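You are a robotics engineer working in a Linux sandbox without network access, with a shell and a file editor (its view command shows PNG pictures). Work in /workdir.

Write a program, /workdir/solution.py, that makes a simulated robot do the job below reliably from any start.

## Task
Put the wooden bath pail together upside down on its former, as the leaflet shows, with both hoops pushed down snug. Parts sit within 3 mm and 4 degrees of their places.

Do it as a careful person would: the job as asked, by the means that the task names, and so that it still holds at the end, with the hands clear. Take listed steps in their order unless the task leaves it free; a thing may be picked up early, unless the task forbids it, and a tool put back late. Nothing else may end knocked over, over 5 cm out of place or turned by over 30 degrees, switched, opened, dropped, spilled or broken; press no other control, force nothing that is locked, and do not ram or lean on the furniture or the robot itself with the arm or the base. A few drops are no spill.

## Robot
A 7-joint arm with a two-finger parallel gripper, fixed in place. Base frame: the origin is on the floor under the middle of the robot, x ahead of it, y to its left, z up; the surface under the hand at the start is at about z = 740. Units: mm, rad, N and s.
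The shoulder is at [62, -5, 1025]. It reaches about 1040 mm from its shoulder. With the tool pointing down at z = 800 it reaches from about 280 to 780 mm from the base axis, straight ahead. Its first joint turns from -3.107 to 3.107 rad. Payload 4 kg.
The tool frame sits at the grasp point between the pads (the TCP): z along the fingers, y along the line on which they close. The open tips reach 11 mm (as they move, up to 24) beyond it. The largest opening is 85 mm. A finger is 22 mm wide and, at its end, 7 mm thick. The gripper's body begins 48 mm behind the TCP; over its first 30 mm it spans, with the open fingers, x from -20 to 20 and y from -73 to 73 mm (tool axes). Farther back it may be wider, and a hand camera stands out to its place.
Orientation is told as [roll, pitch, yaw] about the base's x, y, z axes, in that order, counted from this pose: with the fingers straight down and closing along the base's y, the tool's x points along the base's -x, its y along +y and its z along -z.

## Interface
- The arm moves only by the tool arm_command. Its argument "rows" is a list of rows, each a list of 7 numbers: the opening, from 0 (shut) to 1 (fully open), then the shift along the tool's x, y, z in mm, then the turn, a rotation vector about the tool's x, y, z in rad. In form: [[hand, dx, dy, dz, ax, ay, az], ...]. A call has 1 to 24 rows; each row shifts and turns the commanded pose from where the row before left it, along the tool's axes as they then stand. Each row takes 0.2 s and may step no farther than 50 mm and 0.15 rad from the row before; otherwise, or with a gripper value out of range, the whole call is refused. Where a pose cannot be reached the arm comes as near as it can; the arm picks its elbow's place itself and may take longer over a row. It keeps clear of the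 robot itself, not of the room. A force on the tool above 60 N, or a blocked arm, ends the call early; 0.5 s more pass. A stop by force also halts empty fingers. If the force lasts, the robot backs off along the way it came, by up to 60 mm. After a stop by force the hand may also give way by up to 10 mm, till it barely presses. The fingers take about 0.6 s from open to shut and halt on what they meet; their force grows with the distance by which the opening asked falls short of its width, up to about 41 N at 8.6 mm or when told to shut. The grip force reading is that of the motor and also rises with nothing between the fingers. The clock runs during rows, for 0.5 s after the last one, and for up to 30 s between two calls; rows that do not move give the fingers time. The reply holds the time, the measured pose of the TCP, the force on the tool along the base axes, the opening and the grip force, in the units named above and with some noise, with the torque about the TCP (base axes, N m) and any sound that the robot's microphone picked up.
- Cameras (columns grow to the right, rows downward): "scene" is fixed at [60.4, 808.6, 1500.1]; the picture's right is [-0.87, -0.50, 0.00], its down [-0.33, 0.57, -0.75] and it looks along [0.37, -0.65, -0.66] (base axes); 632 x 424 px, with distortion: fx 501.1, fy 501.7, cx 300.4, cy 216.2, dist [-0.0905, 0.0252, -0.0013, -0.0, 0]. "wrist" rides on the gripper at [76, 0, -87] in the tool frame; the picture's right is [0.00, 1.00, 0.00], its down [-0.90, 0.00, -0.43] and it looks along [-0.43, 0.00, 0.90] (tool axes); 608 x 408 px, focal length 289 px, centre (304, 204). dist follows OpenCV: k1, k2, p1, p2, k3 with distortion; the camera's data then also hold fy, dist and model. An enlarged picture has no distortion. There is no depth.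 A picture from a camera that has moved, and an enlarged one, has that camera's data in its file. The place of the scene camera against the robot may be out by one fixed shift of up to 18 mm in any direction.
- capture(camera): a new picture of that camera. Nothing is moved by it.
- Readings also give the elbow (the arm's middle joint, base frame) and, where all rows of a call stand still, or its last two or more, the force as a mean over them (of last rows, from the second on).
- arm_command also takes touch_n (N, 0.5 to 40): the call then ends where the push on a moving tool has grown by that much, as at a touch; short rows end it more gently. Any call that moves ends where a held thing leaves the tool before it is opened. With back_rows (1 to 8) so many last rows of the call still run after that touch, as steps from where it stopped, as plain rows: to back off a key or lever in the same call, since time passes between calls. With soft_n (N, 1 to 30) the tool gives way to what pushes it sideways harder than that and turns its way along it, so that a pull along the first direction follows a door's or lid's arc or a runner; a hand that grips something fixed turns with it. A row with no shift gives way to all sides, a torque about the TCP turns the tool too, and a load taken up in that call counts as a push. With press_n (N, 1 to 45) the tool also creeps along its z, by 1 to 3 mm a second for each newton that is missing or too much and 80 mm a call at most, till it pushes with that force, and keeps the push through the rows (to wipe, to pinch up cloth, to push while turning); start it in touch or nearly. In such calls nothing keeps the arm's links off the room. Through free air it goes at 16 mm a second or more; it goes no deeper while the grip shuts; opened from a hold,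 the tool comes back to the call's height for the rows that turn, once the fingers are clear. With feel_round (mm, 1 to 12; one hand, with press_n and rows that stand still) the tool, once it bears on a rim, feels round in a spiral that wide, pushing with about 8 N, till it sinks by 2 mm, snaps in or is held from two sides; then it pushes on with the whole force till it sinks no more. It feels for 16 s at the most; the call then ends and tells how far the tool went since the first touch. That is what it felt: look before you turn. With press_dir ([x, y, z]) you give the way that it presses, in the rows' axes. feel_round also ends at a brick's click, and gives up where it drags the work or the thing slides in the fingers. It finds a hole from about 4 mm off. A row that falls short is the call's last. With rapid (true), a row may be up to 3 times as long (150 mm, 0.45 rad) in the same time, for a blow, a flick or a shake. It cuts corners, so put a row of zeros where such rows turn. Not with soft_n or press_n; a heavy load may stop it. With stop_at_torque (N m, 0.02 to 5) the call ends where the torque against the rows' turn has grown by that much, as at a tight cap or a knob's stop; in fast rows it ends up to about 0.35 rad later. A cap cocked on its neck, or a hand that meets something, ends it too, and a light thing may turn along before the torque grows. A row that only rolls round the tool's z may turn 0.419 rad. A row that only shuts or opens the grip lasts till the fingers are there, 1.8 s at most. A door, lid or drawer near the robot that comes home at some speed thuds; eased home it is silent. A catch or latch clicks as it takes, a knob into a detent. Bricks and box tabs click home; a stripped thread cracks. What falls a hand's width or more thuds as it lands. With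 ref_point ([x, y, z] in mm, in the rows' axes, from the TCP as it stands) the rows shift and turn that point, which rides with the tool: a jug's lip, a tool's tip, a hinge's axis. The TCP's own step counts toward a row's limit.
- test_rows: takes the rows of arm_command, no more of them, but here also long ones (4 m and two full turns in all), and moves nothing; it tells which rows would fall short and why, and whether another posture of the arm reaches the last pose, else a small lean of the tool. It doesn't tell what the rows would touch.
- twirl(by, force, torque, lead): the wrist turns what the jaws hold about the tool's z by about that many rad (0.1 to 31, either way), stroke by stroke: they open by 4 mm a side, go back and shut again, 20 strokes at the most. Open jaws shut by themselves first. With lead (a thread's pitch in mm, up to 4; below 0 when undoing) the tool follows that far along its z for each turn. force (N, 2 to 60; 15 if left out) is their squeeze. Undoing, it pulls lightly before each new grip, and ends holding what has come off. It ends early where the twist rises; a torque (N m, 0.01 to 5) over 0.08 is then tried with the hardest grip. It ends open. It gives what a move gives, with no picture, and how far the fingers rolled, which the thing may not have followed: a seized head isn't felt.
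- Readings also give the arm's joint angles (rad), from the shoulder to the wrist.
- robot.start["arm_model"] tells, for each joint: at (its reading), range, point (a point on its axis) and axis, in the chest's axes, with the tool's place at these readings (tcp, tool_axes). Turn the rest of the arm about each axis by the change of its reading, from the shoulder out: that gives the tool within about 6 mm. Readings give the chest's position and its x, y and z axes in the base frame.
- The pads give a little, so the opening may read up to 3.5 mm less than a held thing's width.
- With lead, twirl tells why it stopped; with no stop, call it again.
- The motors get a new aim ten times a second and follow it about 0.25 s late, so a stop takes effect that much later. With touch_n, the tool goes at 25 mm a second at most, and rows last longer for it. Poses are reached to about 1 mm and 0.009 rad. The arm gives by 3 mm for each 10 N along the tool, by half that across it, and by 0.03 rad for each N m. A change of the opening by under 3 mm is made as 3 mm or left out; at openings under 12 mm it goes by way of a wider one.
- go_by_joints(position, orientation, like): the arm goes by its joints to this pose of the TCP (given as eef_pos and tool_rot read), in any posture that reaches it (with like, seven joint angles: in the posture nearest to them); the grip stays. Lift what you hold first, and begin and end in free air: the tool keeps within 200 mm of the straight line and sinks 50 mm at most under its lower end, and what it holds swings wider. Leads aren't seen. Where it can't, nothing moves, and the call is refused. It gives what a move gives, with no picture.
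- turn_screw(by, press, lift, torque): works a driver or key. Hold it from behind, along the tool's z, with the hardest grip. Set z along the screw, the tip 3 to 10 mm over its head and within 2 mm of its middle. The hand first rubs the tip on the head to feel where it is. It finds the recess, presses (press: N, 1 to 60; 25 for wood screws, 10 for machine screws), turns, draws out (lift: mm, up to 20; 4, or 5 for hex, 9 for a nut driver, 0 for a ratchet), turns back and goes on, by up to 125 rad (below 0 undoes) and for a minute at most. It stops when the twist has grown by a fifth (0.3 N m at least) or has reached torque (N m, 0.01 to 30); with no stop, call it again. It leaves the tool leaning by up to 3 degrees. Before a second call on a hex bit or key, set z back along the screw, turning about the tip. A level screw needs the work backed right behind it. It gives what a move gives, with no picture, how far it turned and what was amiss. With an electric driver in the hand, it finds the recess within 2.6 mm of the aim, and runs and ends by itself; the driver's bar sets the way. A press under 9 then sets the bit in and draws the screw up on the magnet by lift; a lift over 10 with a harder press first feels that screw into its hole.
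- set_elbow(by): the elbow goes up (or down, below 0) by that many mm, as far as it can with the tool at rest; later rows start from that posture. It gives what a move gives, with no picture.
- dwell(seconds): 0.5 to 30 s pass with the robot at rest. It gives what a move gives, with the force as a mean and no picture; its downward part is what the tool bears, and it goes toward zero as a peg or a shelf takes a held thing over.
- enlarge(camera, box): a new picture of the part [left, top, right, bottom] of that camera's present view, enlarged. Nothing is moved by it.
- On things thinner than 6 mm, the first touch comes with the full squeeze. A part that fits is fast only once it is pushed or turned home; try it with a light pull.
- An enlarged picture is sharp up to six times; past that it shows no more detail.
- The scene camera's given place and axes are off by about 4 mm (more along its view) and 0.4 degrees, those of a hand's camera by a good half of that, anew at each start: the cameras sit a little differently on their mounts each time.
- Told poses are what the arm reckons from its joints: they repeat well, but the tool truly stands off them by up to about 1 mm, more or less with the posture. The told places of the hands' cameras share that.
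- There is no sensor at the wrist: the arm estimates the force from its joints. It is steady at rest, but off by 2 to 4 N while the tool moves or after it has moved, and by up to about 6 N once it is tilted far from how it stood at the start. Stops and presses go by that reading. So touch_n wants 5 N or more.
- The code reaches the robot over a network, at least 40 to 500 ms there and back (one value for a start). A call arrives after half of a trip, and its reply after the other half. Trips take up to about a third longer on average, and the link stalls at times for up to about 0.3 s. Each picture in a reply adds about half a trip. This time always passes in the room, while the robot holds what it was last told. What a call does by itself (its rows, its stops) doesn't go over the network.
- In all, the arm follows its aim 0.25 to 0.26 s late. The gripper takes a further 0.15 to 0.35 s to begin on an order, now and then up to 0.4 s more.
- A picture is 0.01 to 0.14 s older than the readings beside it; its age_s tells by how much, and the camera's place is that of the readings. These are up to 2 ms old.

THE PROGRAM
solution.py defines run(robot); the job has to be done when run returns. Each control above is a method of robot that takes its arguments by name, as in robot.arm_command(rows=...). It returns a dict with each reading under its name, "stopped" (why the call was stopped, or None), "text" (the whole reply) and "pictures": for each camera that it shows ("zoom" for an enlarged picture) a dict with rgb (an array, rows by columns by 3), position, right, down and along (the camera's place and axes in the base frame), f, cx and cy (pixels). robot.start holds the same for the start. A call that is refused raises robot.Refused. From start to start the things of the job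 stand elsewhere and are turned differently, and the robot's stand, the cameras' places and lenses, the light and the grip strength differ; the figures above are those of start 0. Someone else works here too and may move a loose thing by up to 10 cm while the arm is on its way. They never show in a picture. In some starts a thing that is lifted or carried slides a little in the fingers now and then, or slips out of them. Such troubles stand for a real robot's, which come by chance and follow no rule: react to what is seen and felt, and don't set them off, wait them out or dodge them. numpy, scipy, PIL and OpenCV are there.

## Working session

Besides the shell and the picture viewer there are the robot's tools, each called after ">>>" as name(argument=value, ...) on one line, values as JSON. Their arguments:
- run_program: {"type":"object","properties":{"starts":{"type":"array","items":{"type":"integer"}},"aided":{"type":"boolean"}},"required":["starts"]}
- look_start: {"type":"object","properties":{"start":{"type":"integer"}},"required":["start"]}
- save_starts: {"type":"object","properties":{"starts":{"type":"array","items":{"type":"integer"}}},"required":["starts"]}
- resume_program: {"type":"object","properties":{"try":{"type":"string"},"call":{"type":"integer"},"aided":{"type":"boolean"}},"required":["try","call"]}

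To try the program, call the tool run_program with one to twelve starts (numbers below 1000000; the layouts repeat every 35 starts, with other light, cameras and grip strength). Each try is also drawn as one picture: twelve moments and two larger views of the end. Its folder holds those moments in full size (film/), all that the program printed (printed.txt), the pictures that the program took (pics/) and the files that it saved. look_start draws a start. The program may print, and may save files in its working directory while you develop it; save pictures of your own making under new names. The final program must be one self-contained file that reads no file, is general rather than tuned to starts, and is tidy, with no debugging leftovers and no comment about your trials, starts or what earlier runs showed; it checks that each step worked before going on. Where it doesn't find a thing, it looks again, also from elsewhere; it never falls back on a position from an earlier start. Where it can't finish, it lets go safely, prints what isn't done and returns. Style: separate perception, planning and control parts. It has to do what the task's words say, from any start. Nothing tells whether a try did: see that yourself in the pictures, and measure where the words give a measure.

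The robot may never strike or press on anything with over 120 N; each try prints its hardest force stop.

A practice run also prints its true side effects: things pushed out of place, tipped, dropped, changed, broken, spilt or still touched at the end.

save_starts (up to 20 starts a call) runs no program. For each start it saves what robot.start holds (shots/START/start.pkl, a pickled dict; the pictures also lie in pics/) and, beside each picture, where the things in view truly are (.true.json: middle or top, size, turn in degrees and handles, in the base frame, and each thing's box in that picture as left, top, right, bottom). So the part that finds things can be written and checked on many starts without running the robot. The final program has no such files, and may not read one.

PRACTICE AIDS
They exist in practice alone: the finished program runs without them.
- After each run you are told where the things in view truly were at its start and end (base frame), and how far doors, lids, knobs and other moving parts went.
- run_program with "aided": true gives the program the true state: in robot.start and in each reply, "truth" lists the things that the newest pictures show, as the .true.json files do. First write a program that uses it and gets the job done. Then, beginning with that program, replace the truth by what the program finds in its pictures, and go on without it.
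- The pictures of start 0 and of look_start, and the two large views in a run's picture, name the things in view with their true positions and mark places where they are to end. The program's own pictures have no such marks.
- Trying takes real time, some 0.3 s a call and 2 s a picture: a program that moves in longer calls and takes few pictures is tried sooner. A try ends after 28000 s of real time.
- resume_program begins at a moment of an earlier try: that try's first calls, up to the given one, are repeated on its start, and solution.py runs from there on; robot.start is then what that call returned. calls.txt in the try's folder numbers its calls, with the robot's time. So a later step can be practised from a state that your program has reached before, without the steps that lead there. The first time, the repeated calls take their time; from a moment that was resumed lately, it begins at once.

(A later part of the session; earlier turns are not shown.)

```bash
cd /workdir && grep -n "hoop" runs/024_start24/trace.txt | cut -c1-150; ls runs/*/views.pkl | tr '\n' ' '; sed -n '1,/^class World/p' src/d_find.py
```

```text
5:29   put thin hoop[ 643.7 -245.9  742.7] t3.2 s0.35 |e[  -0.2 -627.2   -3.4] t0 y-78
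6:29   put broad hoop[ 644.1 -244.7  747.1] t1.8 s0.45 |e[-0.7 -0.6  1.1] t0 y-99
9:29   board hoop board[ 529.8 -187.7  746. ] t0.0 s0.48
241:598   SETBACK the thin hoop is not found
258:629   put thin hoop[650.1 382.8 739.1] t0.8 s0.51 |e[ 2.1 -0.2 -6.9] t0 y-78
259:643   put thin hoop[648.1 382.7 746.3] t0.4 s0.69 |e[ 0.1 -0.4  0.3] t0 y-78
261:649   confirm thin hoop[648.2 382.4 746.3] t0.3 s0.69 |e[ 0.3 -0.6  0.3] t0 y-78 d [ 0.2 -0.2  0.1]
265:656 == lay_hoop call 397 pic 119 cpu45
266:659   inhand thin hoop[531.7 100.6 900.8] t0.3 s0.61 |e[-0.3 -0.4 -1.2] t1 y-138 d [1.3 0.3 2.3] [-0.   0.2  0. ]
269:664   put thin hoop[530.9 101.5 777.5] t0.0 s0.00 |e[  -1.1    0.5 -123.5] t1 y-138
270:666 == push_hoop call 405 pic 121 cpu45
273:680   put thin hoop[531.1 101.1 773. ] t0.6 s0.74 |e[ 0.2  0.1 -2. ] t1 y-139
282:723   put thin hoop[531.1 100.9 773.5] t0.6 s0.74 |e[ 0.1 -0.1 -1.5] t1 y-138
285:734   put broad hoop[ 644.7 -244.1  745.8] t0.3 s0.64 |e[-0.3 -0.1 -0.2] t0 y-99
286:738   confirm broad hoop[ 644.7 -244.4  746. ] t0.3 s0.64 |e[-0.3 -0.5  0. ] t0 y-99 d [ 0.  -0.4  0.2]
290:745 == lay_hoop call 445 pic 131 cpu49
291:749   inhand broad hoop[531.  100.5 901.5] t0.7 s0.73 |e[ 0.   0.4 -0.5] t0 y-29 d [-0.7  0.3  0.3] [ 0.9 -0.1 -0. ]
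294:753   put broad hoop[531.1  99.9 821.5] t0.0 s0.00 |e[  1.1  -0.1 -79.5] t0 y-29
295:756 == push_hoop call 453 pic 133 cpu49
298:770   put broad hoop[531.3 101.2 818.5] t0.5 s0.87 |e[ 0.3  0.1 -0.5] t0 y-29
307:810   put thin hoop[531.  101.  773.7] t0.6 s0.79 |e[ 0.  -0.  -1.3] t1 y-138
308:810   put broad hoop[531.  101.  818.2] t0.0 s0.85 |e[-0.   0.  -0.8] t0 y-29
runs/016_start12/views.pkl runs/017_start0/views.pkl runs/017_start1/views.pkl runs/017_start12/views.pkl runs/017_start14/views.pkl runs/018_start10/views.pkl runs/018_start11/views.pkl runs/018_start13/views.pkl runs/018_start17/views.pkl runs/018_start2/views.pkl runs/018_start20/views.pkl runs/018_start21/views.pkl runs/018_start32/views.pkl runs/018_start33/views.pkl runs/018_start5/views.pkl runs/018_start7/views.pkl runs/018_start9/views.pkl runs/019_start14/views.pkl runs/020_start14/views.pkl runs/021_start0/views.pkl runs/021_start3/views.pkl runs/021_start4/views.pkl runs/021_start6/views.pkl runs/021_start8/views.pkl runs/022_start16/views.pkl runs/022_start8/views.pkl runs/023_start11/views.pkl runs/023_start19/views.pkl runs/023_start7/views.pkl runs/024_start12/views.pkl runs/024_start14/views.pkl runs/024_start34/views.pkl 

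# =============================================================================================
# Perception: finding things
# =============================================================================================

# The support from which a fit is believed.
SURE_STAVE, LIKELY_STAVE, SURE_ROUND, SURE_FORMER, SURE_BOARD = 0.53, 0.36, 0.45, 0.3, 0.2
SURE_HELD = {STAVE: 0.45, BOTTOM: 0.45, THIN_HOOP: 0.3, BROAD_HOOP: 0.3}


class Search:
    """Slides outlines of things over a part of the table, where views show a material outside known things."""

    def __init__(self, views, material, middle, half, step, known=()):
        self.step, self.levels = step, {}
        self.ticks = [m + step * np.arange(-int(h / step), int(h / step) + 1)
                      for m, h in zip(middle, np.broadcast_to(half, 2))]
        self.images = [(view, view.material(material, known)) for view in views]

    def level(self, z, margin):
        """The material's likeness at this height, as the mean of the views."""
        z = 3 * round(z / 3)
        if (z, margin) not in self.levels:
            x, y = (t[0] + self.step * np.arange(-margin, len(t) + margin) for t in self.ticks)
            grid = np.stack(np.meshgrid(x, y, [z], indexing="ij"), -1)[:, :, 0]
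            total = sum(view.read(image, view.project(grid)) for view, image in self.images)
            self.levels[z, margin] = total[..., 0] / (total[..., 1] + 0.25)
        return self.levels[z, margin]

    def run(self, shape, poses, count, apart, inset=3.5, outset=3.5):
        """Guesses of where the shape stands in one of the poses, shifted level; the likeliest first."""
        margin = int((np.linalg.norm(np.abs(shape.bounds).max(0)) + outset) / self.step) + 1
        size = [len(t) for t in self.ticks]
        best, which = np.full(size, -1.0, np.float32), np.zeros(size, int)
        for index, pose in enumerate(poses):
            upward = shape.edges[:, 2:] @ pose.R[2] > 0.45
            outline = np.flatnonzero(upward.sum(1) == 1)
            outline = outline[::len(outline) // (30 if len(poses) > 200 else 120) + 1]
            outward = np.where(upward[outline, :1], shape.edges[outline, 3], shape.edges[outline, 2])
            score = np.zeros(size, np.float32)
            for offset, tally in ((-inset, np.add), (outset, np.subtract)):
                for x, y, z in pose.apply(shape.edges[outline, 0] + offset * outward):
                    i, j = margin + round(x / self.step), margin + round(y / self.step)
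                    tally(score, self.level(z, margin)[i:i + size[0], j:j + size[1]], out=score)
            score /= len(outline)
            which[score > best] = index
            np.maximum(best, score, out=best)
        guesses = []
        while len(guesses) < count and best.max() > 0.05:
            i, j = np.unravel_index(best.argmax(), size)
            x, y = self.ticks[0][i], self.ticks[1][j]
            guesses.append(Thing(shape, poses[which[i, j]].shifted([x, y, 0]), float(best[i, j])))
            best[np.hypot(self.ticks[0][:, None] - x, self.ticks[1] - y) < apart] = -1
        return guesses


def resting(shape, R, z):
    """The pose over the origin in which the shape, turned by R, rests at height z."""
    return Pose(Z * (z - (shape.skin @ R[2]).min()), R)


def overlap(one, other):
    """How deep the one thing would stick in the other."""
    return -other.distance(one.pose.apply(np.vstack([one.shape.skin, one.shape.core])), 1.0).min()


def depth_in(thing, others):
    """How deep the thing would stick in the table or in one of the others."""
    return max([TABLE_Z - thing.pose.apply(thing.shape.skin)[:, 2].min()] + [overlap(thing, other) for other in others])


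def fits_in(thing, others):
    return depth_in(thing, others) < 2.9


def find_former(views, middle, half):
    guesses = Search(views, "dark", middle, half, 3).run(FORMER, [resting(FORMER, np.eye(3), TABLE_Z)], 4, 30, 6, 6)
    return best_of([fit(guess, views, ON_TOP_ROUND) for guess in guesses] + [Thing(FORMER, Pose())])


def find_board(shape, views, middle, half, others):
    """The rack or the hoop board."""
    poses = [resting(shape, rot(Z * yaw), TABLE_Z) for yaw in deg(np.arange(0, 180, 2.5))]
    search = Search(views, "dark", middle, half, 5, others)
    guesses = search.run(Shape("board", shape.solids[:1], step=14), poses, 4, 20, 7, 7)
    return best_of([fit(Thing(shape, guess.pose.turned(Z * quarter)), views, ON_TOP, FAR, others)
                    for guess in guesses for quarter in deg([0, 90, 180, 270])] + [Thing(shape, Pose())])


def fit_round(guess, views, others):
    """The bottom or a hoop, fitted from a rough guess. A hoop counts only if the other one fits worse."""
    thing = fit(fit(guess, views, ON_TOP_ROUND, FAR, others), views, FREE_ROUND, FAR[2:], others)
    if guess.shape not in HOOP_SEATS:
        return polish(thing, views, FREE_ROUND, others, 2)
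    thing = polish(thing, views, FREE_ROUND, others, 10)
    rival = next(shape for shape in HOOP_SEATS if shape is not guess.shape)
    around = [other for other in others if other.shape is not rival]
    instead = fit(Thing(rival, thing.pose), views, (30, 30, 1, 0.02, 0.02, 1e-5), FAR, around)
    if instead.support > thing.support + 0.05 or not fits_in(thing, [other for other in others if other.shape is FORMER]):
        thing.support = 0.0
    return thing


def find_round(shape, views, middle, half, others):
    """The bottom or a hoop: lying level on something, or else cocked on the former or leaning on the table."""
    hoop = shape in HOOP_SEATS
    search = Search(views, "copper" if hoop else "pale", middle, half, 2 if hoop else 3)
    floor, axes = TABLE_Z + BOARD / 2, heading(deg(np.arange(0, 360, 20)))
    top = TABLE_Z + FORMER_FOOT + (100 if hoop else FORMER_TOP)
    rest = TABLE_Z + (FORMER_FOOT + HOOP_SEATS[shape] if hoop else BOARD + PEDESTAL_HEIGHT)
    level = [Pose(Z * z) for z in (floor, rest, top)]
    aslant = ([Pose(Z * (top - 84 * np.sin(tilt)), rot(axis * tilt)) for tilt in deg([8, 15, 23]) for axis in axes]
              + [resting(shape, rot(axis * tilt), floor) for tilt in deg([8, 18, 30, 42, 55]) for axis in axes])
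    found = Thing(shape, Pose())
    for poses in (level, aslant):
        for guess in search.run(shape, poses, 4, 8, *((1.2, 9) if hoop else (5, 5))):
            found = best_of([found, fit_round(guess, views, others)])
        if found.support > SURE_ROUND:
            break
    return found


def find_on_pail(shape, views, former):
    """A hoop round the staves, from the line where copper gives way to wood in views from the side."""
    around, z = heading(deg(np.arange(0, 360, 10))), np.arange(-20, 160, 0.25)
    wall = former.pose.p + around[:, None] * (PAIL_RADIUS - SLOPE * z)[:, None] + z[:, None] * Z
    copper, weight = np.zeros((2, *wall.shape[:2]))
    for view in views:
        facing = np.clip(np.sum(unit(view.pose.p - wall) * around[:, None], -1) - 0.25, 0, 1)
        facing *= view.read(view.open_part(()), view.project(wall))
        copper += facing * view.read(view.likeness("copper"), view.project(wall))
        weight += facing
    edge = -15 * gaussian_filter1d(copper, 6, 1, order=1)
    height = shape.bounds[1][2]
    tops = HOOP_SEATS[shape] + height + np.arange(-12, 38, 0.25)
    tilts = np.array(list(product(np.arange(-0.24, 0.241, 0.008), repeat=2)))
    lines = tops[:, None, None] - PAIL_RADIUS * tilts @ around[:, :2].T
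    scores = edge[np.arange(len(around)), np.searchsorted(z, lines)].sum(2)
    top, tilt = np.unravel_index(scores.argmax(), scores.shape)
    pose = Pose.from_axes(former.pose.p + (tops[top] - height) * Z, Y, (*tilts[tilt], 1))
    return Thing(shape, pose, scores.max() / (weight[:, np.searchsorted(z, tops[top])].sum() + 0.5))


def stave_flips(stave):
    """The stave as it is, turned end for end, turned over, and both; each with the same upper outline."""
    turns = (0 * X, np.pi * OUT_OF_STAVE, np.pi * ALONG_STAVE, np.pi * Y)
    flips = [stave.pose @ Pose().turned(turn, [0.2, 0, 0]) for turn in turns]
    return [stave.at(pose) for pose in flips]


def judged(stave, views, others):
    """The fitted stave, with less support where the views show no pale wood or it would stick in something."""
    points, tally = stave.pose.apply(STAVE.core[::5]), np.full(2, 3.0)
    for view in views:
        hidden = np.any([other.hides(points, view.pose.p) for other in others], 0)
        tally += (view.read(view.pale_wood, view.project(points)[None])[0] * ~hidden[..., None]).sum(0)
    sunk = max(depth_in(stave, others) - 1.2, 0)
    return Thing(STAVE, stave.pose, stave.support * min(tally[0] / tally[1] / 0.55, 1) - 0.1 * sunk)


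def settle_stave(stave, views, others):
    """The best fit about the stave. It may be flipped, and one that is not upright may lie slid or rolled, too."""
    jolts = [(0, 0)] if stave.pose.z[2] > 0.95 else [(0, 0), (12, 0), (-12, 0), (0, 0.16), (0, -0.16)]
    best = Thing(STAVE, stave.pose)
    for _ in range(3):
        fits = [fit(flip.at(flip.pose @ Pose(along * Z, rot(roll * Z))), views, FREE, FAR[1:], others)
                for flip in stave_flips(best) for along, roll in jolts]
        seen = max(fits, key=lambda seen: judged(seen, views, others).support)
        before, best = best, best_of([best] + [judged(one, views, others)
                                               for one in (seen, polish(seen, views, FREE, others, 3))])
        if best.support < before.support + 0.04 or best.support > 0.8:
            break
    return best


def stave_poses(leans, lifts, rolls=(0,), turn=360):
    """Poses of a stave over the origin, turned every way, at these lifts over a board."""
    return [resting(STAVE, rot(Z * deg(yaw)) @ rot(Y * deg(lean)) @ rot(Z * deg(roll)), TABLE_Z + BOARD + lift)
            for lean, lift, roll, yaw in product(leans, lifts, rolls, range(0, turn, 6))]


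def guess_staves(views, material, middle, half, count, others):
    """Rough poses of staves that are not among the others: standing, leaning, lying flat or on a long edge."""
    search = Search(views, material, middle, half, 2.5, [thing for thing in others if thing.shape in (STAVE, BOTTOM)])
    more = min(count, 4) + 2
    upright = (search.run(STAVE, stave_poses([0], [0, 12]), count + 2, 20)
               + search.run(STAVE, stave_poses([-30, -20, -10, 15, 25, 35], [0]), more, 20))
    lying = (search.run(STAVE, stave_poses([95], [-6, 0, 6, 12, 21, 30], turn=180), more, 14)
             + search.run(STAVE, stave_poses([48, 60, 72, 84], [0, 8]), more, 14)
             + search.run(STAVE, stave_poses([90], [0], [-90, -60, -35, 35, 60], 180), more, 14))
    return upright + [flip for guess in lying for flip in stave_flips(guess)]


def guess_on_former(views, world):
    """Rough poses of staves that stand in the groove, or lie on top of the former, pale on pale."""
    top = FORMER_FOOT + FORMER_TOP + 10 - BOARD
    search = Search(views, "edge", world.one(FORMER).pose.p[:2], 75, 2)
    lying = search.run(STAVE, stave_poses([85, 95], [top, top + 6, top + 10], turn=180), 8, 8, 0, 5)
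    groove = [Thing(STAVE, world.on_former(STAVE_RADIUS, angle, 50)) for angle in deg(np.arange(0, 360, 6))]
    return ([guess for guess in groove if fits_in(guess, world.all(STAVE))]
            + [flip for guess in lying for flip in stave_flips(guess)])


def sift_staves(guesses, views, count, others, sure):
    """Up to count staves that the views bear out, fitted from the guesses."""
    fits, found, failures = [fit(guess, views, FREE, FAR, others) for guess in guesses], [], 0
    while len(found) < count and failures < 3:
        around = (*found, *others)
        fits = [stave for stave in fits if stave.support > 0.25 and depth_in(stave, around) < 6]
        if not fits:
            break
        first = max(fits, key=lambda stave: judged(stave, views, around).support)
        fits.remove(first)
        stave = settle_stave(first, views, around)
        if stave.support > sure and fits_in(stave, around):
            found.append(stave)
            fits = [fit(other, views, FREE, NEAR, (stave, *around)) if 15 < other.pose.gap(stave.pose)[0] < 110
                    else other for other in fits]
        else:
            failures += 1
    return found


def find_staves(views, middle, half, count, others, guesses=(), sure=SURE_STAVE):
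    """Up to count staves; each one that is found makes the search for the rest easier."""
    found = sift_staves(guesses, views, count, others, sure)
    for material in ("lit", "pale"):
        while len(found) < count:
            around, missing = (*found, *others), count - len(found)
            guesses = guess_staves(views, material, middle, half, missing, around)
            more = sift_staves(guesses, views, missing, around, sure)
            if not more:
                break
            found += more
    return found


def find_again(stave, views, others):
    """The stave as new views show it, or None. It is believed to have moved only if that fits clearly better."""
    firm = judged(fit(stave, views, (1, 1, 0.5, 0.01, 0.01, 0.02), NEAR, others), views, others)
    free = judged(polish(fit(stave, views, FREE, FAR[2:], others), views, FREE, others, 2), views, others)
    upright = stave.pose.z[2] > 0.99
    if not upright:
        free = best_of([free, settle_stave(free, views, others)])
    if free.support > max(firm.support + 0.06, SURE_STAVE) and fits_in(free, others):
        return free
    return firm if firm.support > (LIKELY_STAVE if upright else SURE_STAVE) else None


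def find_board_again(board, views, others):
    """The board as new views show it; it is believed to have moved only if that fits clearly better."""
    firm = fit(board, views, (0.5, 0.5, *ON_TOP[2:5], 0.003), NEAR, others)
    if firm.support > 0.45:
        return board
    free = best_of([fit(board.at(board.pose @ Pose((x, y, 0))), views, ON_TOP, FAR, others)
                    for x, y in product((-20, 0, 20), range(-24, 25, 8))])
    return free if free.support > max(firm.support + 0.1, 0.4) else board


def find_in_hand(held, view, others):
    """The held thing as the view shows it; it may have slid or turned between the pads."""
    guess = Thing(HELD_STAVE if held.shape is STAVE else held.shape, held.pose)
    axes, pads = view.tool.R, view.tool.apply(17 * Z)
    firm = fit(guess, [view], (0.4, 0.3, 0.4, 0.006, 0.006, 0.006), NEAR, others, axes)
    widest = 100 if held.shape is BOTTOM else 32 if view.opening > 30 else 16
    slid = [fit(guess.at(held.pose.turned(view.tool.y * turn, pads).shifted(view.tool.z * out)),
                [view], (4, 0.6, 4, 0.03, 0.06, 0.02), FAR[2:], others, axes)
            for turn, out in product(deg(np.arange(-widest, widest + 1, 4)), (0, 4))]

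    def merit(seen):
        slide, turn = np.linalg.norm(seen.pose.apply(held.pose.local(pads)) - pads), seen.pose.gap(held.pose)[1]
        return (seen.support - 0.5 * min(turn, 0.25) - 0.12 * turn / deg(widest) - 0.012 * slide
                - 0.04 * (seen is not firm))

    seen = max([firm, *slid], key=merit)
    return Thing(held.shape, seen.pose, seen.support)


class World:
```

```bash
cd /workdir && cat src/c_see.py; cat dev/rv.py dev/ds.py
```

```text
# =============================================================================================
# Perception: pictures
# =============================================================================================

class Camera:
    """The wrist camera: where it is told to sit on the tool, and by how much it truly sits otherwise."""

    def __init__(self, picture, tool):
        self.told = tool.inv() @ self.told_pose(picture)
        self.error = Pose()
        self.focal, self.centre = picture["f"], np.array([picture["cx"], picture["cy"]])
        self.size = np.array(picture["rgb"].shape[1::-1])

    @staticmethod
    def told_pose(picture):
        return Pose.from_axes(picture["position"], picture["down"], picture["along"])

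    @property
    def sight(self):
        """The line, in the tool's axes, to the middle of what the fingers leave free of the picture."""
        return self.told.R @ unit([0, -0.12, 1])

    def aimed(self, R, target, distance):
        """The tool pose with these axes that has the target on that line."""
        return Pose(target - R @ (self.told.p + distance * self.sight), R)

    def box_around(self, points, tool):
        """The part of the picture to enlarge so as to see these points."""
        local = (tool @ self.told @ self.error).local(points)
        pixels = local[:, :2] / np.maximum(local[:, 2:], 20) * self.focal + self.centre
        low, high = np.clip([pixels.min(0) - 8, pixels.max(0) + 8], 0, self.size)
        half = self.size / 2 * np.clip(((high - low) / self.size).max(), 0.2, 1)
        middle = np.clip((low + high) / 2, half, self.size - half)
        return [int(round(edge)) for edge in (*(middle - half), *(middle + half))]


class View:
    """One picture of the wrist camera, with the place from which it was taken."""

    def __init__(self, picture, camera, opening):
        self.camera, self.told, self.opening = camera, Camera.told_pose(picture), opening
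        self.focal, self.centre = picture["f"], np.array([picture["cx"], picture["cy"]]) - 0.5
        self.colour = picture["rgb"].astype(np.float32)
        self.size = np.array(self.colour.shape[1::-1])
        self.tool = self.told @ camera.told.inv()
        self.fingers = Thing(fingers(round(opening)), self.tool)
        self.load = []          # what the fingers held, where it hides other things

    pose = property(lambda self: self.told @ self.camera.error)

    def project(self, points):
        local = self.pose.local(points)
        return local[..., :2] / np.maximum(local[..., 2:], 1) * self.focal + self.centre

    def frames(self, points, border=4):
        pixels = self.project(points)
        return ((pixels > border) & (pixels < self.size - 1 - border)).all(-1)

    @staticmethod
    def read(image, pixels):
        return cv2.remap(image, pixels.astype(np.float32), None, cv2.INTER_LINEAR, borderMode=cv2.BORDER_REPLICATE)

    def open_part(self, things):
        """1 for the pixels that look past the fingers, their load and these things."""
        mask = np.ones(self.colour.shape[:2], np.float32)
        bodies = [self.tool.apply(list(product(*zip(box.low - 1.5, box.high + 1.5)))) for box in self.fingers.shape.solids]
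        for points in bodies + [thing.pose.apply(thing.shape.skin) for thing in (*self.load, *things)]:
            cv2.fillConvexPoly(mask, cv2.convexHull(np.clip(self.project(points), -1e4, 1e4).astype(np.int32)), 0)
        mask[[0, -1]] = mask[:, [0, -1]] = 0
        return mask

    def likeness(self, material):
        """How much each pixel looks like an edge, copper, dark wood, pale wood or pale wood in full light, from 0 to 1."""
        red, green, blue = np.moveaxis(cv2.GaussianBlur(self.colour, (0, 0), 0.8) + 3, 2, 0)
        if material == "edge":
            return cv2.GaussianBlur(np.minimum(np.hypot(*np.gradient(green + blue)) / 25, 1), (0, 0), 1.2)
        warmth = np.log(red / green)
        if material in ("copper", "dark"):
            return np.interp(warmth, (0.45, 0.85) if material == "copper" else (0.08, 0.22), (0, 1)).astype(np.float32)
        likeness = np.interp(warmth, (0.16, 0.26), (1, 0)) * np.interp(green, (125, 180), (0, 1))
        if material == "pale":
            hue = 60 * (green - blue + 1) / (np.maximum(red - blue, 0) + 1)
            yellow = np.interp(hue - 0.04 * green, (25, 28), (0, 1)) * np.interp(green, (40, 70), (0, 1))
            likeness = np.maximum(likeness, cv2.morphologyEx(yellow, cv2.MORPH_OPEN, np.ones((3, 3), np.uint8)))
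        return (likeness * np.interp(warmth, (-0.08, -0.02), (0, 1))).astype(np.float32)

    def material(self, material, things=()):
        """Two layers: the likeness of what is seen past the fingers and the things, and 1 for those pixels."""
        mask = self.open_part(things)
        return np.dstack([self.likeness(material) * mask, mask])

    @cached_property
    def pale_wood(self):
        return self.material("pale")

    def visible_edges(self, thing, others):
        """Which of the thing's edge points can be seen, and are not run together with another edge."""
        edges = thing.shape.edges
        points = thing.pose.apply(edges[:, 0])
        sight = unit(thing.pose.local(self.pose.p) - edges[:, 0])
        facing = np.sort(np.einsum("nij,nj->ni", edges[:, 2:], sight), 1)
        seen = self.frames(points) & (facing[:, 1] > 0.1) & (np.abs(np.sum(edges[:, 1] * sight, 1)) < 0.97)
        seen &= (facing[:, 0] < 0.03) | (facing[:, 0] > 0.12)
        for other in (self.fingers, thing, *self.load, *others):
            if seen.any():
                seen[seen] = ~other.hides(points[seen], self.pose.p)
        return seen

    def find_edges(self, points, tangents, reach):
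        """Looks across each edge point for the edge in the picture, up to about reach mm away.

        Returns how far it lies, in mm; the direction in space along which that is measured;
        how clear the edge is, from 0 to 1; and the pixels per mm."""
        pose = self.pose
        local = pose.local(points)
        pixels, scale = self.project(points), self.focal / local[:, 2]
        along = unit(self.project(points + 0.1 * tangents) - pixels)
        across = along[:, ::-1] * [1, -1]
        width = np.clip(reach * scale, 1.2, 40)[:, None]
        count = int(2 * (1.6 * width.max() + 3))
        steps = np.arange(-count, count + 1) * 0.5
        line = pixels[:, None] + across[:, None] * steps[:, None]
        profile = sum(self.read(self.colour, line + k * along[:, None]) for k in (-1.6, 0, 1.6)) / 3
        slope = 2 * np.sqrt((gaussian_filter1d(profile, 1.7, 1, order=1) ** 2).mean(2))
        before, peak, after = slope[:, :-2], slope[:, 1:-1], slope[:, 2:]
        clearness = np.where((peak >= before) & (peak > after), peak ** 2 / (peak ** 2 + 7.0 ** 2), 0)
        merit = clearness * peak ** 0.3 * np.exp(-0.5 * (steps[1:-1] / width) ** 2)
        best = np.arange(len(points)), merit.argmax(1)
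        bend = np.minimum(before[best] - 2 * peak[best] + after[best], -1e-6)
        offset = steps[1:-1][best[1]] + 0.25 * np.clip((before[best] - after[best]) / bend, -2, 2)
        way = np.column_stack([across, -np.sum(across * local[:, :2], 1) / local[:, 2]]) @ pose.R.T
        return offset / scale, way, clearness[best], scale


# =============================================================================================
# Perception: fitting known shapes to the edges in pictures
# =============================================================================================

FREE = (30, 30, 30, 0.5, 0.5, 0.5)          # how far a guess may be off: mm along and rad about three axes
FREE_ROUND = (30, 30, 30, 0.3, 0.3, 1e-5)
LEVEL_ROUND = (30, 30, 10, 1e-5, 1e-5, 1e-5)
ON_TOP = (30, 30, 0.05, 1e-5, 1e-5, 0.5)
ON_TOP_ROUND = (30, 30, 0.05, 1e-5, 1e-5, 1e-5)
FAR, NEAR = (7, 5, 3.5, 2.5, 1.5, 1, 0.7), (2.5, 1.5, 1, 0.7)       # mm within which edges are sought, turn by turn


def fit(guess, views, slack=FREE, reaches=FAR, others=(), axes=np.eye(3), calibrate=False):
    """The thing moved to where its edges meet those in the views. slack is counted along the axes
    (columns); others may hide parts of it. With calibrate, the camera's error is fitted as well."""
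    thing, camera = guess.at(guess.pose), views[0].camera
    edges = guess.shape.edges
    frame = np.kron(np.eye(2), axes)
    stiffness = np.zeros((12, 12))
    stiffness[:6, :6] = frame / np.square(slack) @ frame.T
    stiffness[6:, 6:] = np.diag(1 / np.square([2.5, 2.5, 3.5, 0.004, 0.004, 0.004]) if calibrate else np.full(6, 1e14))
    for turn, reach in enumerate(reaches):
        if turn in (0, len(reaches) // 2):
            seen = [view.visible_edges(thing, others) for view in views]
        rows = []
        for view, shown in zip(views, seen):
            if shown.any():
                points = thing.pose.apply(edges[shown, 0])
                offset, way, clearness, scale = view.find_edges(points, edges[shown, 1] @ thing.pose.R.T, reach)
                eye = view.pose
                rows.append(np.column_stack([way, np.cross(points - thing.pose.p, way), -way @ eye.R,
                                             -np.cross(points - eye.p, way) @ eye.R, offset, clearness, scale]))
        if sum(map(len, rows)) < 12:
            return Thing(guess.shape, guess.pose, 0.0)
        rows = np.vstack(rows)
        J, (offset, clearness, scale) = rows[:, :12], rows[:, 12:].T
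        moved = np.r_[thing.pose.p - guess.pose.p, rotvec(thing.pose.R @ guess.pose.R.T),
                      calibrate * camera.error.p, calibrate * rotvec(camera.error.R)]
        noise, step = np.hypot(0.3, 0.35 / scale), np.zeros(12)
        for spread in (0.8 * reach, 0.5 * reach, 0.3 * reach, 0.3 * reach):
            weight = 0.15 * clearness / noise ** 2 / (1 + ((offset - J @ step) / np.maximum(noise, spread)) ** 2) ** 1.5
            step = np.linalg.solve((J.T * weight) @ J + stiffness, (J.T * weight) @ offset - stiffness @ moved)
        thing.pose = thing.pose.turned(step[3:6]).shifted(step[:3])
        if calibrate:
            camera.error = camera.error @ Pose(step[6:9], rot(step[9:]))
    thing.support = float(np.mean(clearness * np.exp(-0.5 * ((offset - J @ step) / (1.4 * noise)) ** 2)))
    return thing


def best_of(things):
    return max(things, key=lambda thing: thing.support)


def polish(thing, views, slack=FREE, others=(), tries=6):
    """Shakes a fit out of wrong pairings of edges by fitting again from places close by."""
    chance = np.random.default_rng(0)
    for _ in range(tries):
        shift, turn = np.split(chance.normal(size=6) * np.minimum(slack, [1.6] * 3 + [0.025] * 3), 2)
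        thing = best_of([thing, fit(thing.at(thing.pose.turned(turn).shifted(shift)), views, slack, NEAR, others)])
    return thing
exec(open('/workdir/dev/ds.py').read()); exec(open('/workdir/dev/top.py').read())
SH={x.name:x for x in (FORMER,RACK,TRAY,THIN_HOOP,BROAD_HOOP,BOTTOM,STAVE,PEDESTAL)}
st=pickle.load(open('/workdir/shots/0/start.pkl','rb')); kin=Kinematics(st)
class RV:
    def __init__(s,run):
        s.dir=sorted(glob.glob(f'/workdir/runs/*{run}'))[-1]; s.d=pickle.load(open(s.dir+'/views.pkl','rb'))
    def cam(s,k):
        c=Camera.__new__(Camera); e=s.d[k]['cam']; c.told=Pose(*e[:2]); c.error=Pose(*e[2:]); c.focal=289.4; c.centre=np.array([304,204]); c.size=np.array([608,408]); return c
    def view(s,k,cam=None):
        e=s.d[k]; P=Pose(*e['told'])
        return View(dict(rgb=cv2.imdecode(e['rgb'],1),f=e['f'],cx=e['c'][0]+.5,cy=e['c'][1]+.5,position=P.p,down=P.y,along=P.z),cam or s.cam(k),e['w'])
    def views(s,*ks):
        c=s.cam(ks[-1]); return [s.view(k,c) for k in ks]
    def world(s,k):
        w=World(); w.things=[Thing(SH[n],Pose(p,R)) for n,p,R in s.d[k]['world']]; return w
    def load(s,k):
        l=s.d[k]['load']; return l and Thing(SH[l[0]],Pose(*l[1:]))
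    def show(s,ks,cols=3,w=500,over=True):
        ims=[]
        for k in ks:
            v=s.view(k); T=[t for t in s.world(k).things if t.shape not in (RACK,TRAY,PEDESTAL)]; l=s.load(k)
            ims.append(draw(v,(T+([l.at(v.tool@l.pose)] if l else [])) if over else [],1,s.world(k).all(RACK),crop=False))
        sheet(ims,'/workdir/v/a.png',cols,w,w*2//3,list(ks))
if __name__=='__main__' and len(sys.argv)>2 and sys.argv[0].endswith('rv.py'):
    RV(sys.argv[1]).show(eval(sys.argv[2]),*map(int,sys.argv[3:]))
import sys,glob,pickle,time; sys.path.insert(0,'/workdir/dev')
from show import *
exec(''.join(open(f).read() for f in sorted(glob.glob('/workdir/src/*.py'))))
np.set_printoptions(suppress=True,linewidth=170,precision=2)
def raw(start,name='d1.pkl'):
    d=pickle.load(open(sorted(glob.glob(f'/workdir/runs/*_start{start}/{name}'))[-1],'rb'))
    for v in d['views']: v['pic']['rgb']=cv2.imdecode(v['pic']['rgb'],1)
    return d
STARTS=[3,5,9,25,10,18,20,21,26,27,29,33,15,19]
class DS:
    def __init__(s,start,name='d1.pkl'):
        d=raw(start,name); s.truth=d['truth']; v0=d['views'][0]
        s.cam=Camera(dict(v0['pic'],f=289.4,cx=304,cy=204),Pose(v0['p'],v0['R'])); s.cam.told=Pose(*d['told'])
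        s.views=[]
        for v in d['views']:
            w=View(v['pic'],s.cam,v['w']); w.tag=v['tag']; s.views.append(w)
    def V(s,*tags): return [v for v in s.views if v.tag in tags]
    def T(s,n): return [t for t in s.truth if n in t['name']]
    def C(s,n): return np.array(s.T(n)[0]['centre'],float)
def draw(view,things,k=2,others=(),crop=True,pad=30):
    im=cv2.resize(view.colour.astype(np.uint8),None,fx=k,fy=k,interpolation=cv2.INTER_CUBIC); U=[]
    for t in things:
        seen=view.visible_edges(t,[o for o in list(things)+list(others) if o is not t])
        u=(view.project(t.pose.apply(t.shape.edges[seen,0]))+0.5)*k-0.5; U.append(u)
        for p in u: cv2.circle(im,(int(round(p[0]*8)),int(round(p[1]*8))),10,(0,0,255),-1,cv2.LINE_AA,3)
    U=np.vstack(U) if U else []
    if crop and len(U):
        a=np.maximum(U.min(0)-pad,0).astype(int); b=(U.max(0)+pad).astype(int); im=im[a[1]:b[1],a[0]:b[0]]
    return im
def setup(s):
    d=DS(s); F=d.C('former')
    d.f=fit(Thing(FORMER,Pose(np.r_[F[:2],758])),d.V('former'),ON_TOP_ROUND,(9,7,5,4,3,2,1.5,1,0.7,0.7),calibrate=True)
    R=d.T('rack')[0]; d.r=fit(Thing(RACK,Pose(np.r_[R['centre'][:2],746],rot(Z*deg(R['yaw'])))),d.V('over','rack'),ON_TOP)
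    d.h=find_round(THIN_HOOP,d.V('thin'),d.C('thin')[:2],30,[746])
    d.S=[]
    for t in d.T('pail stave'):
        if all(np.linalg.norm(np.subtract(t['centre'],o['centre']))>3 for o in d.S): d.S.append(t)
    return d
def judge(d,found,only=None):
    out=[]; used=set()
    for t in d.S:
        if only and not only(t): continue
        if not found: out.append(f"MISS{t['centre']}"); continue
        k=int(np.argmin([np.linalg.norm(f.pose.p-t['centre']) for f in found])); f=found[k]; e=np.linalg.norm(f.pose.p-t['centre'])
        tilt=np.degrees(angle_between(f.pose.z,Z))
        if e>12: out.append(f"MISS{t['centre']}t{t['tilt']}"); continue
        used.add(k); bad=e>2.5 or abs(tilt-t['tilt'])>2.5 or (t['tilt']<3 and abs(wrap(bearing(f.pose.x)-deg(t['yaw'])))>deg(4))
        out.append(f"{'BAD' if bad else ''}{f.support:.2f}"+(f"(e{e:.1f} t{tilt:.0f}/{t['tilt']})" if bad or t['tilt']>3 else ''))
    return ' '.join(out+[f'EXTRA{f.pose.p.round()}{f.support:.2f}' for k,f in enumerate(found) if k not in used])
```

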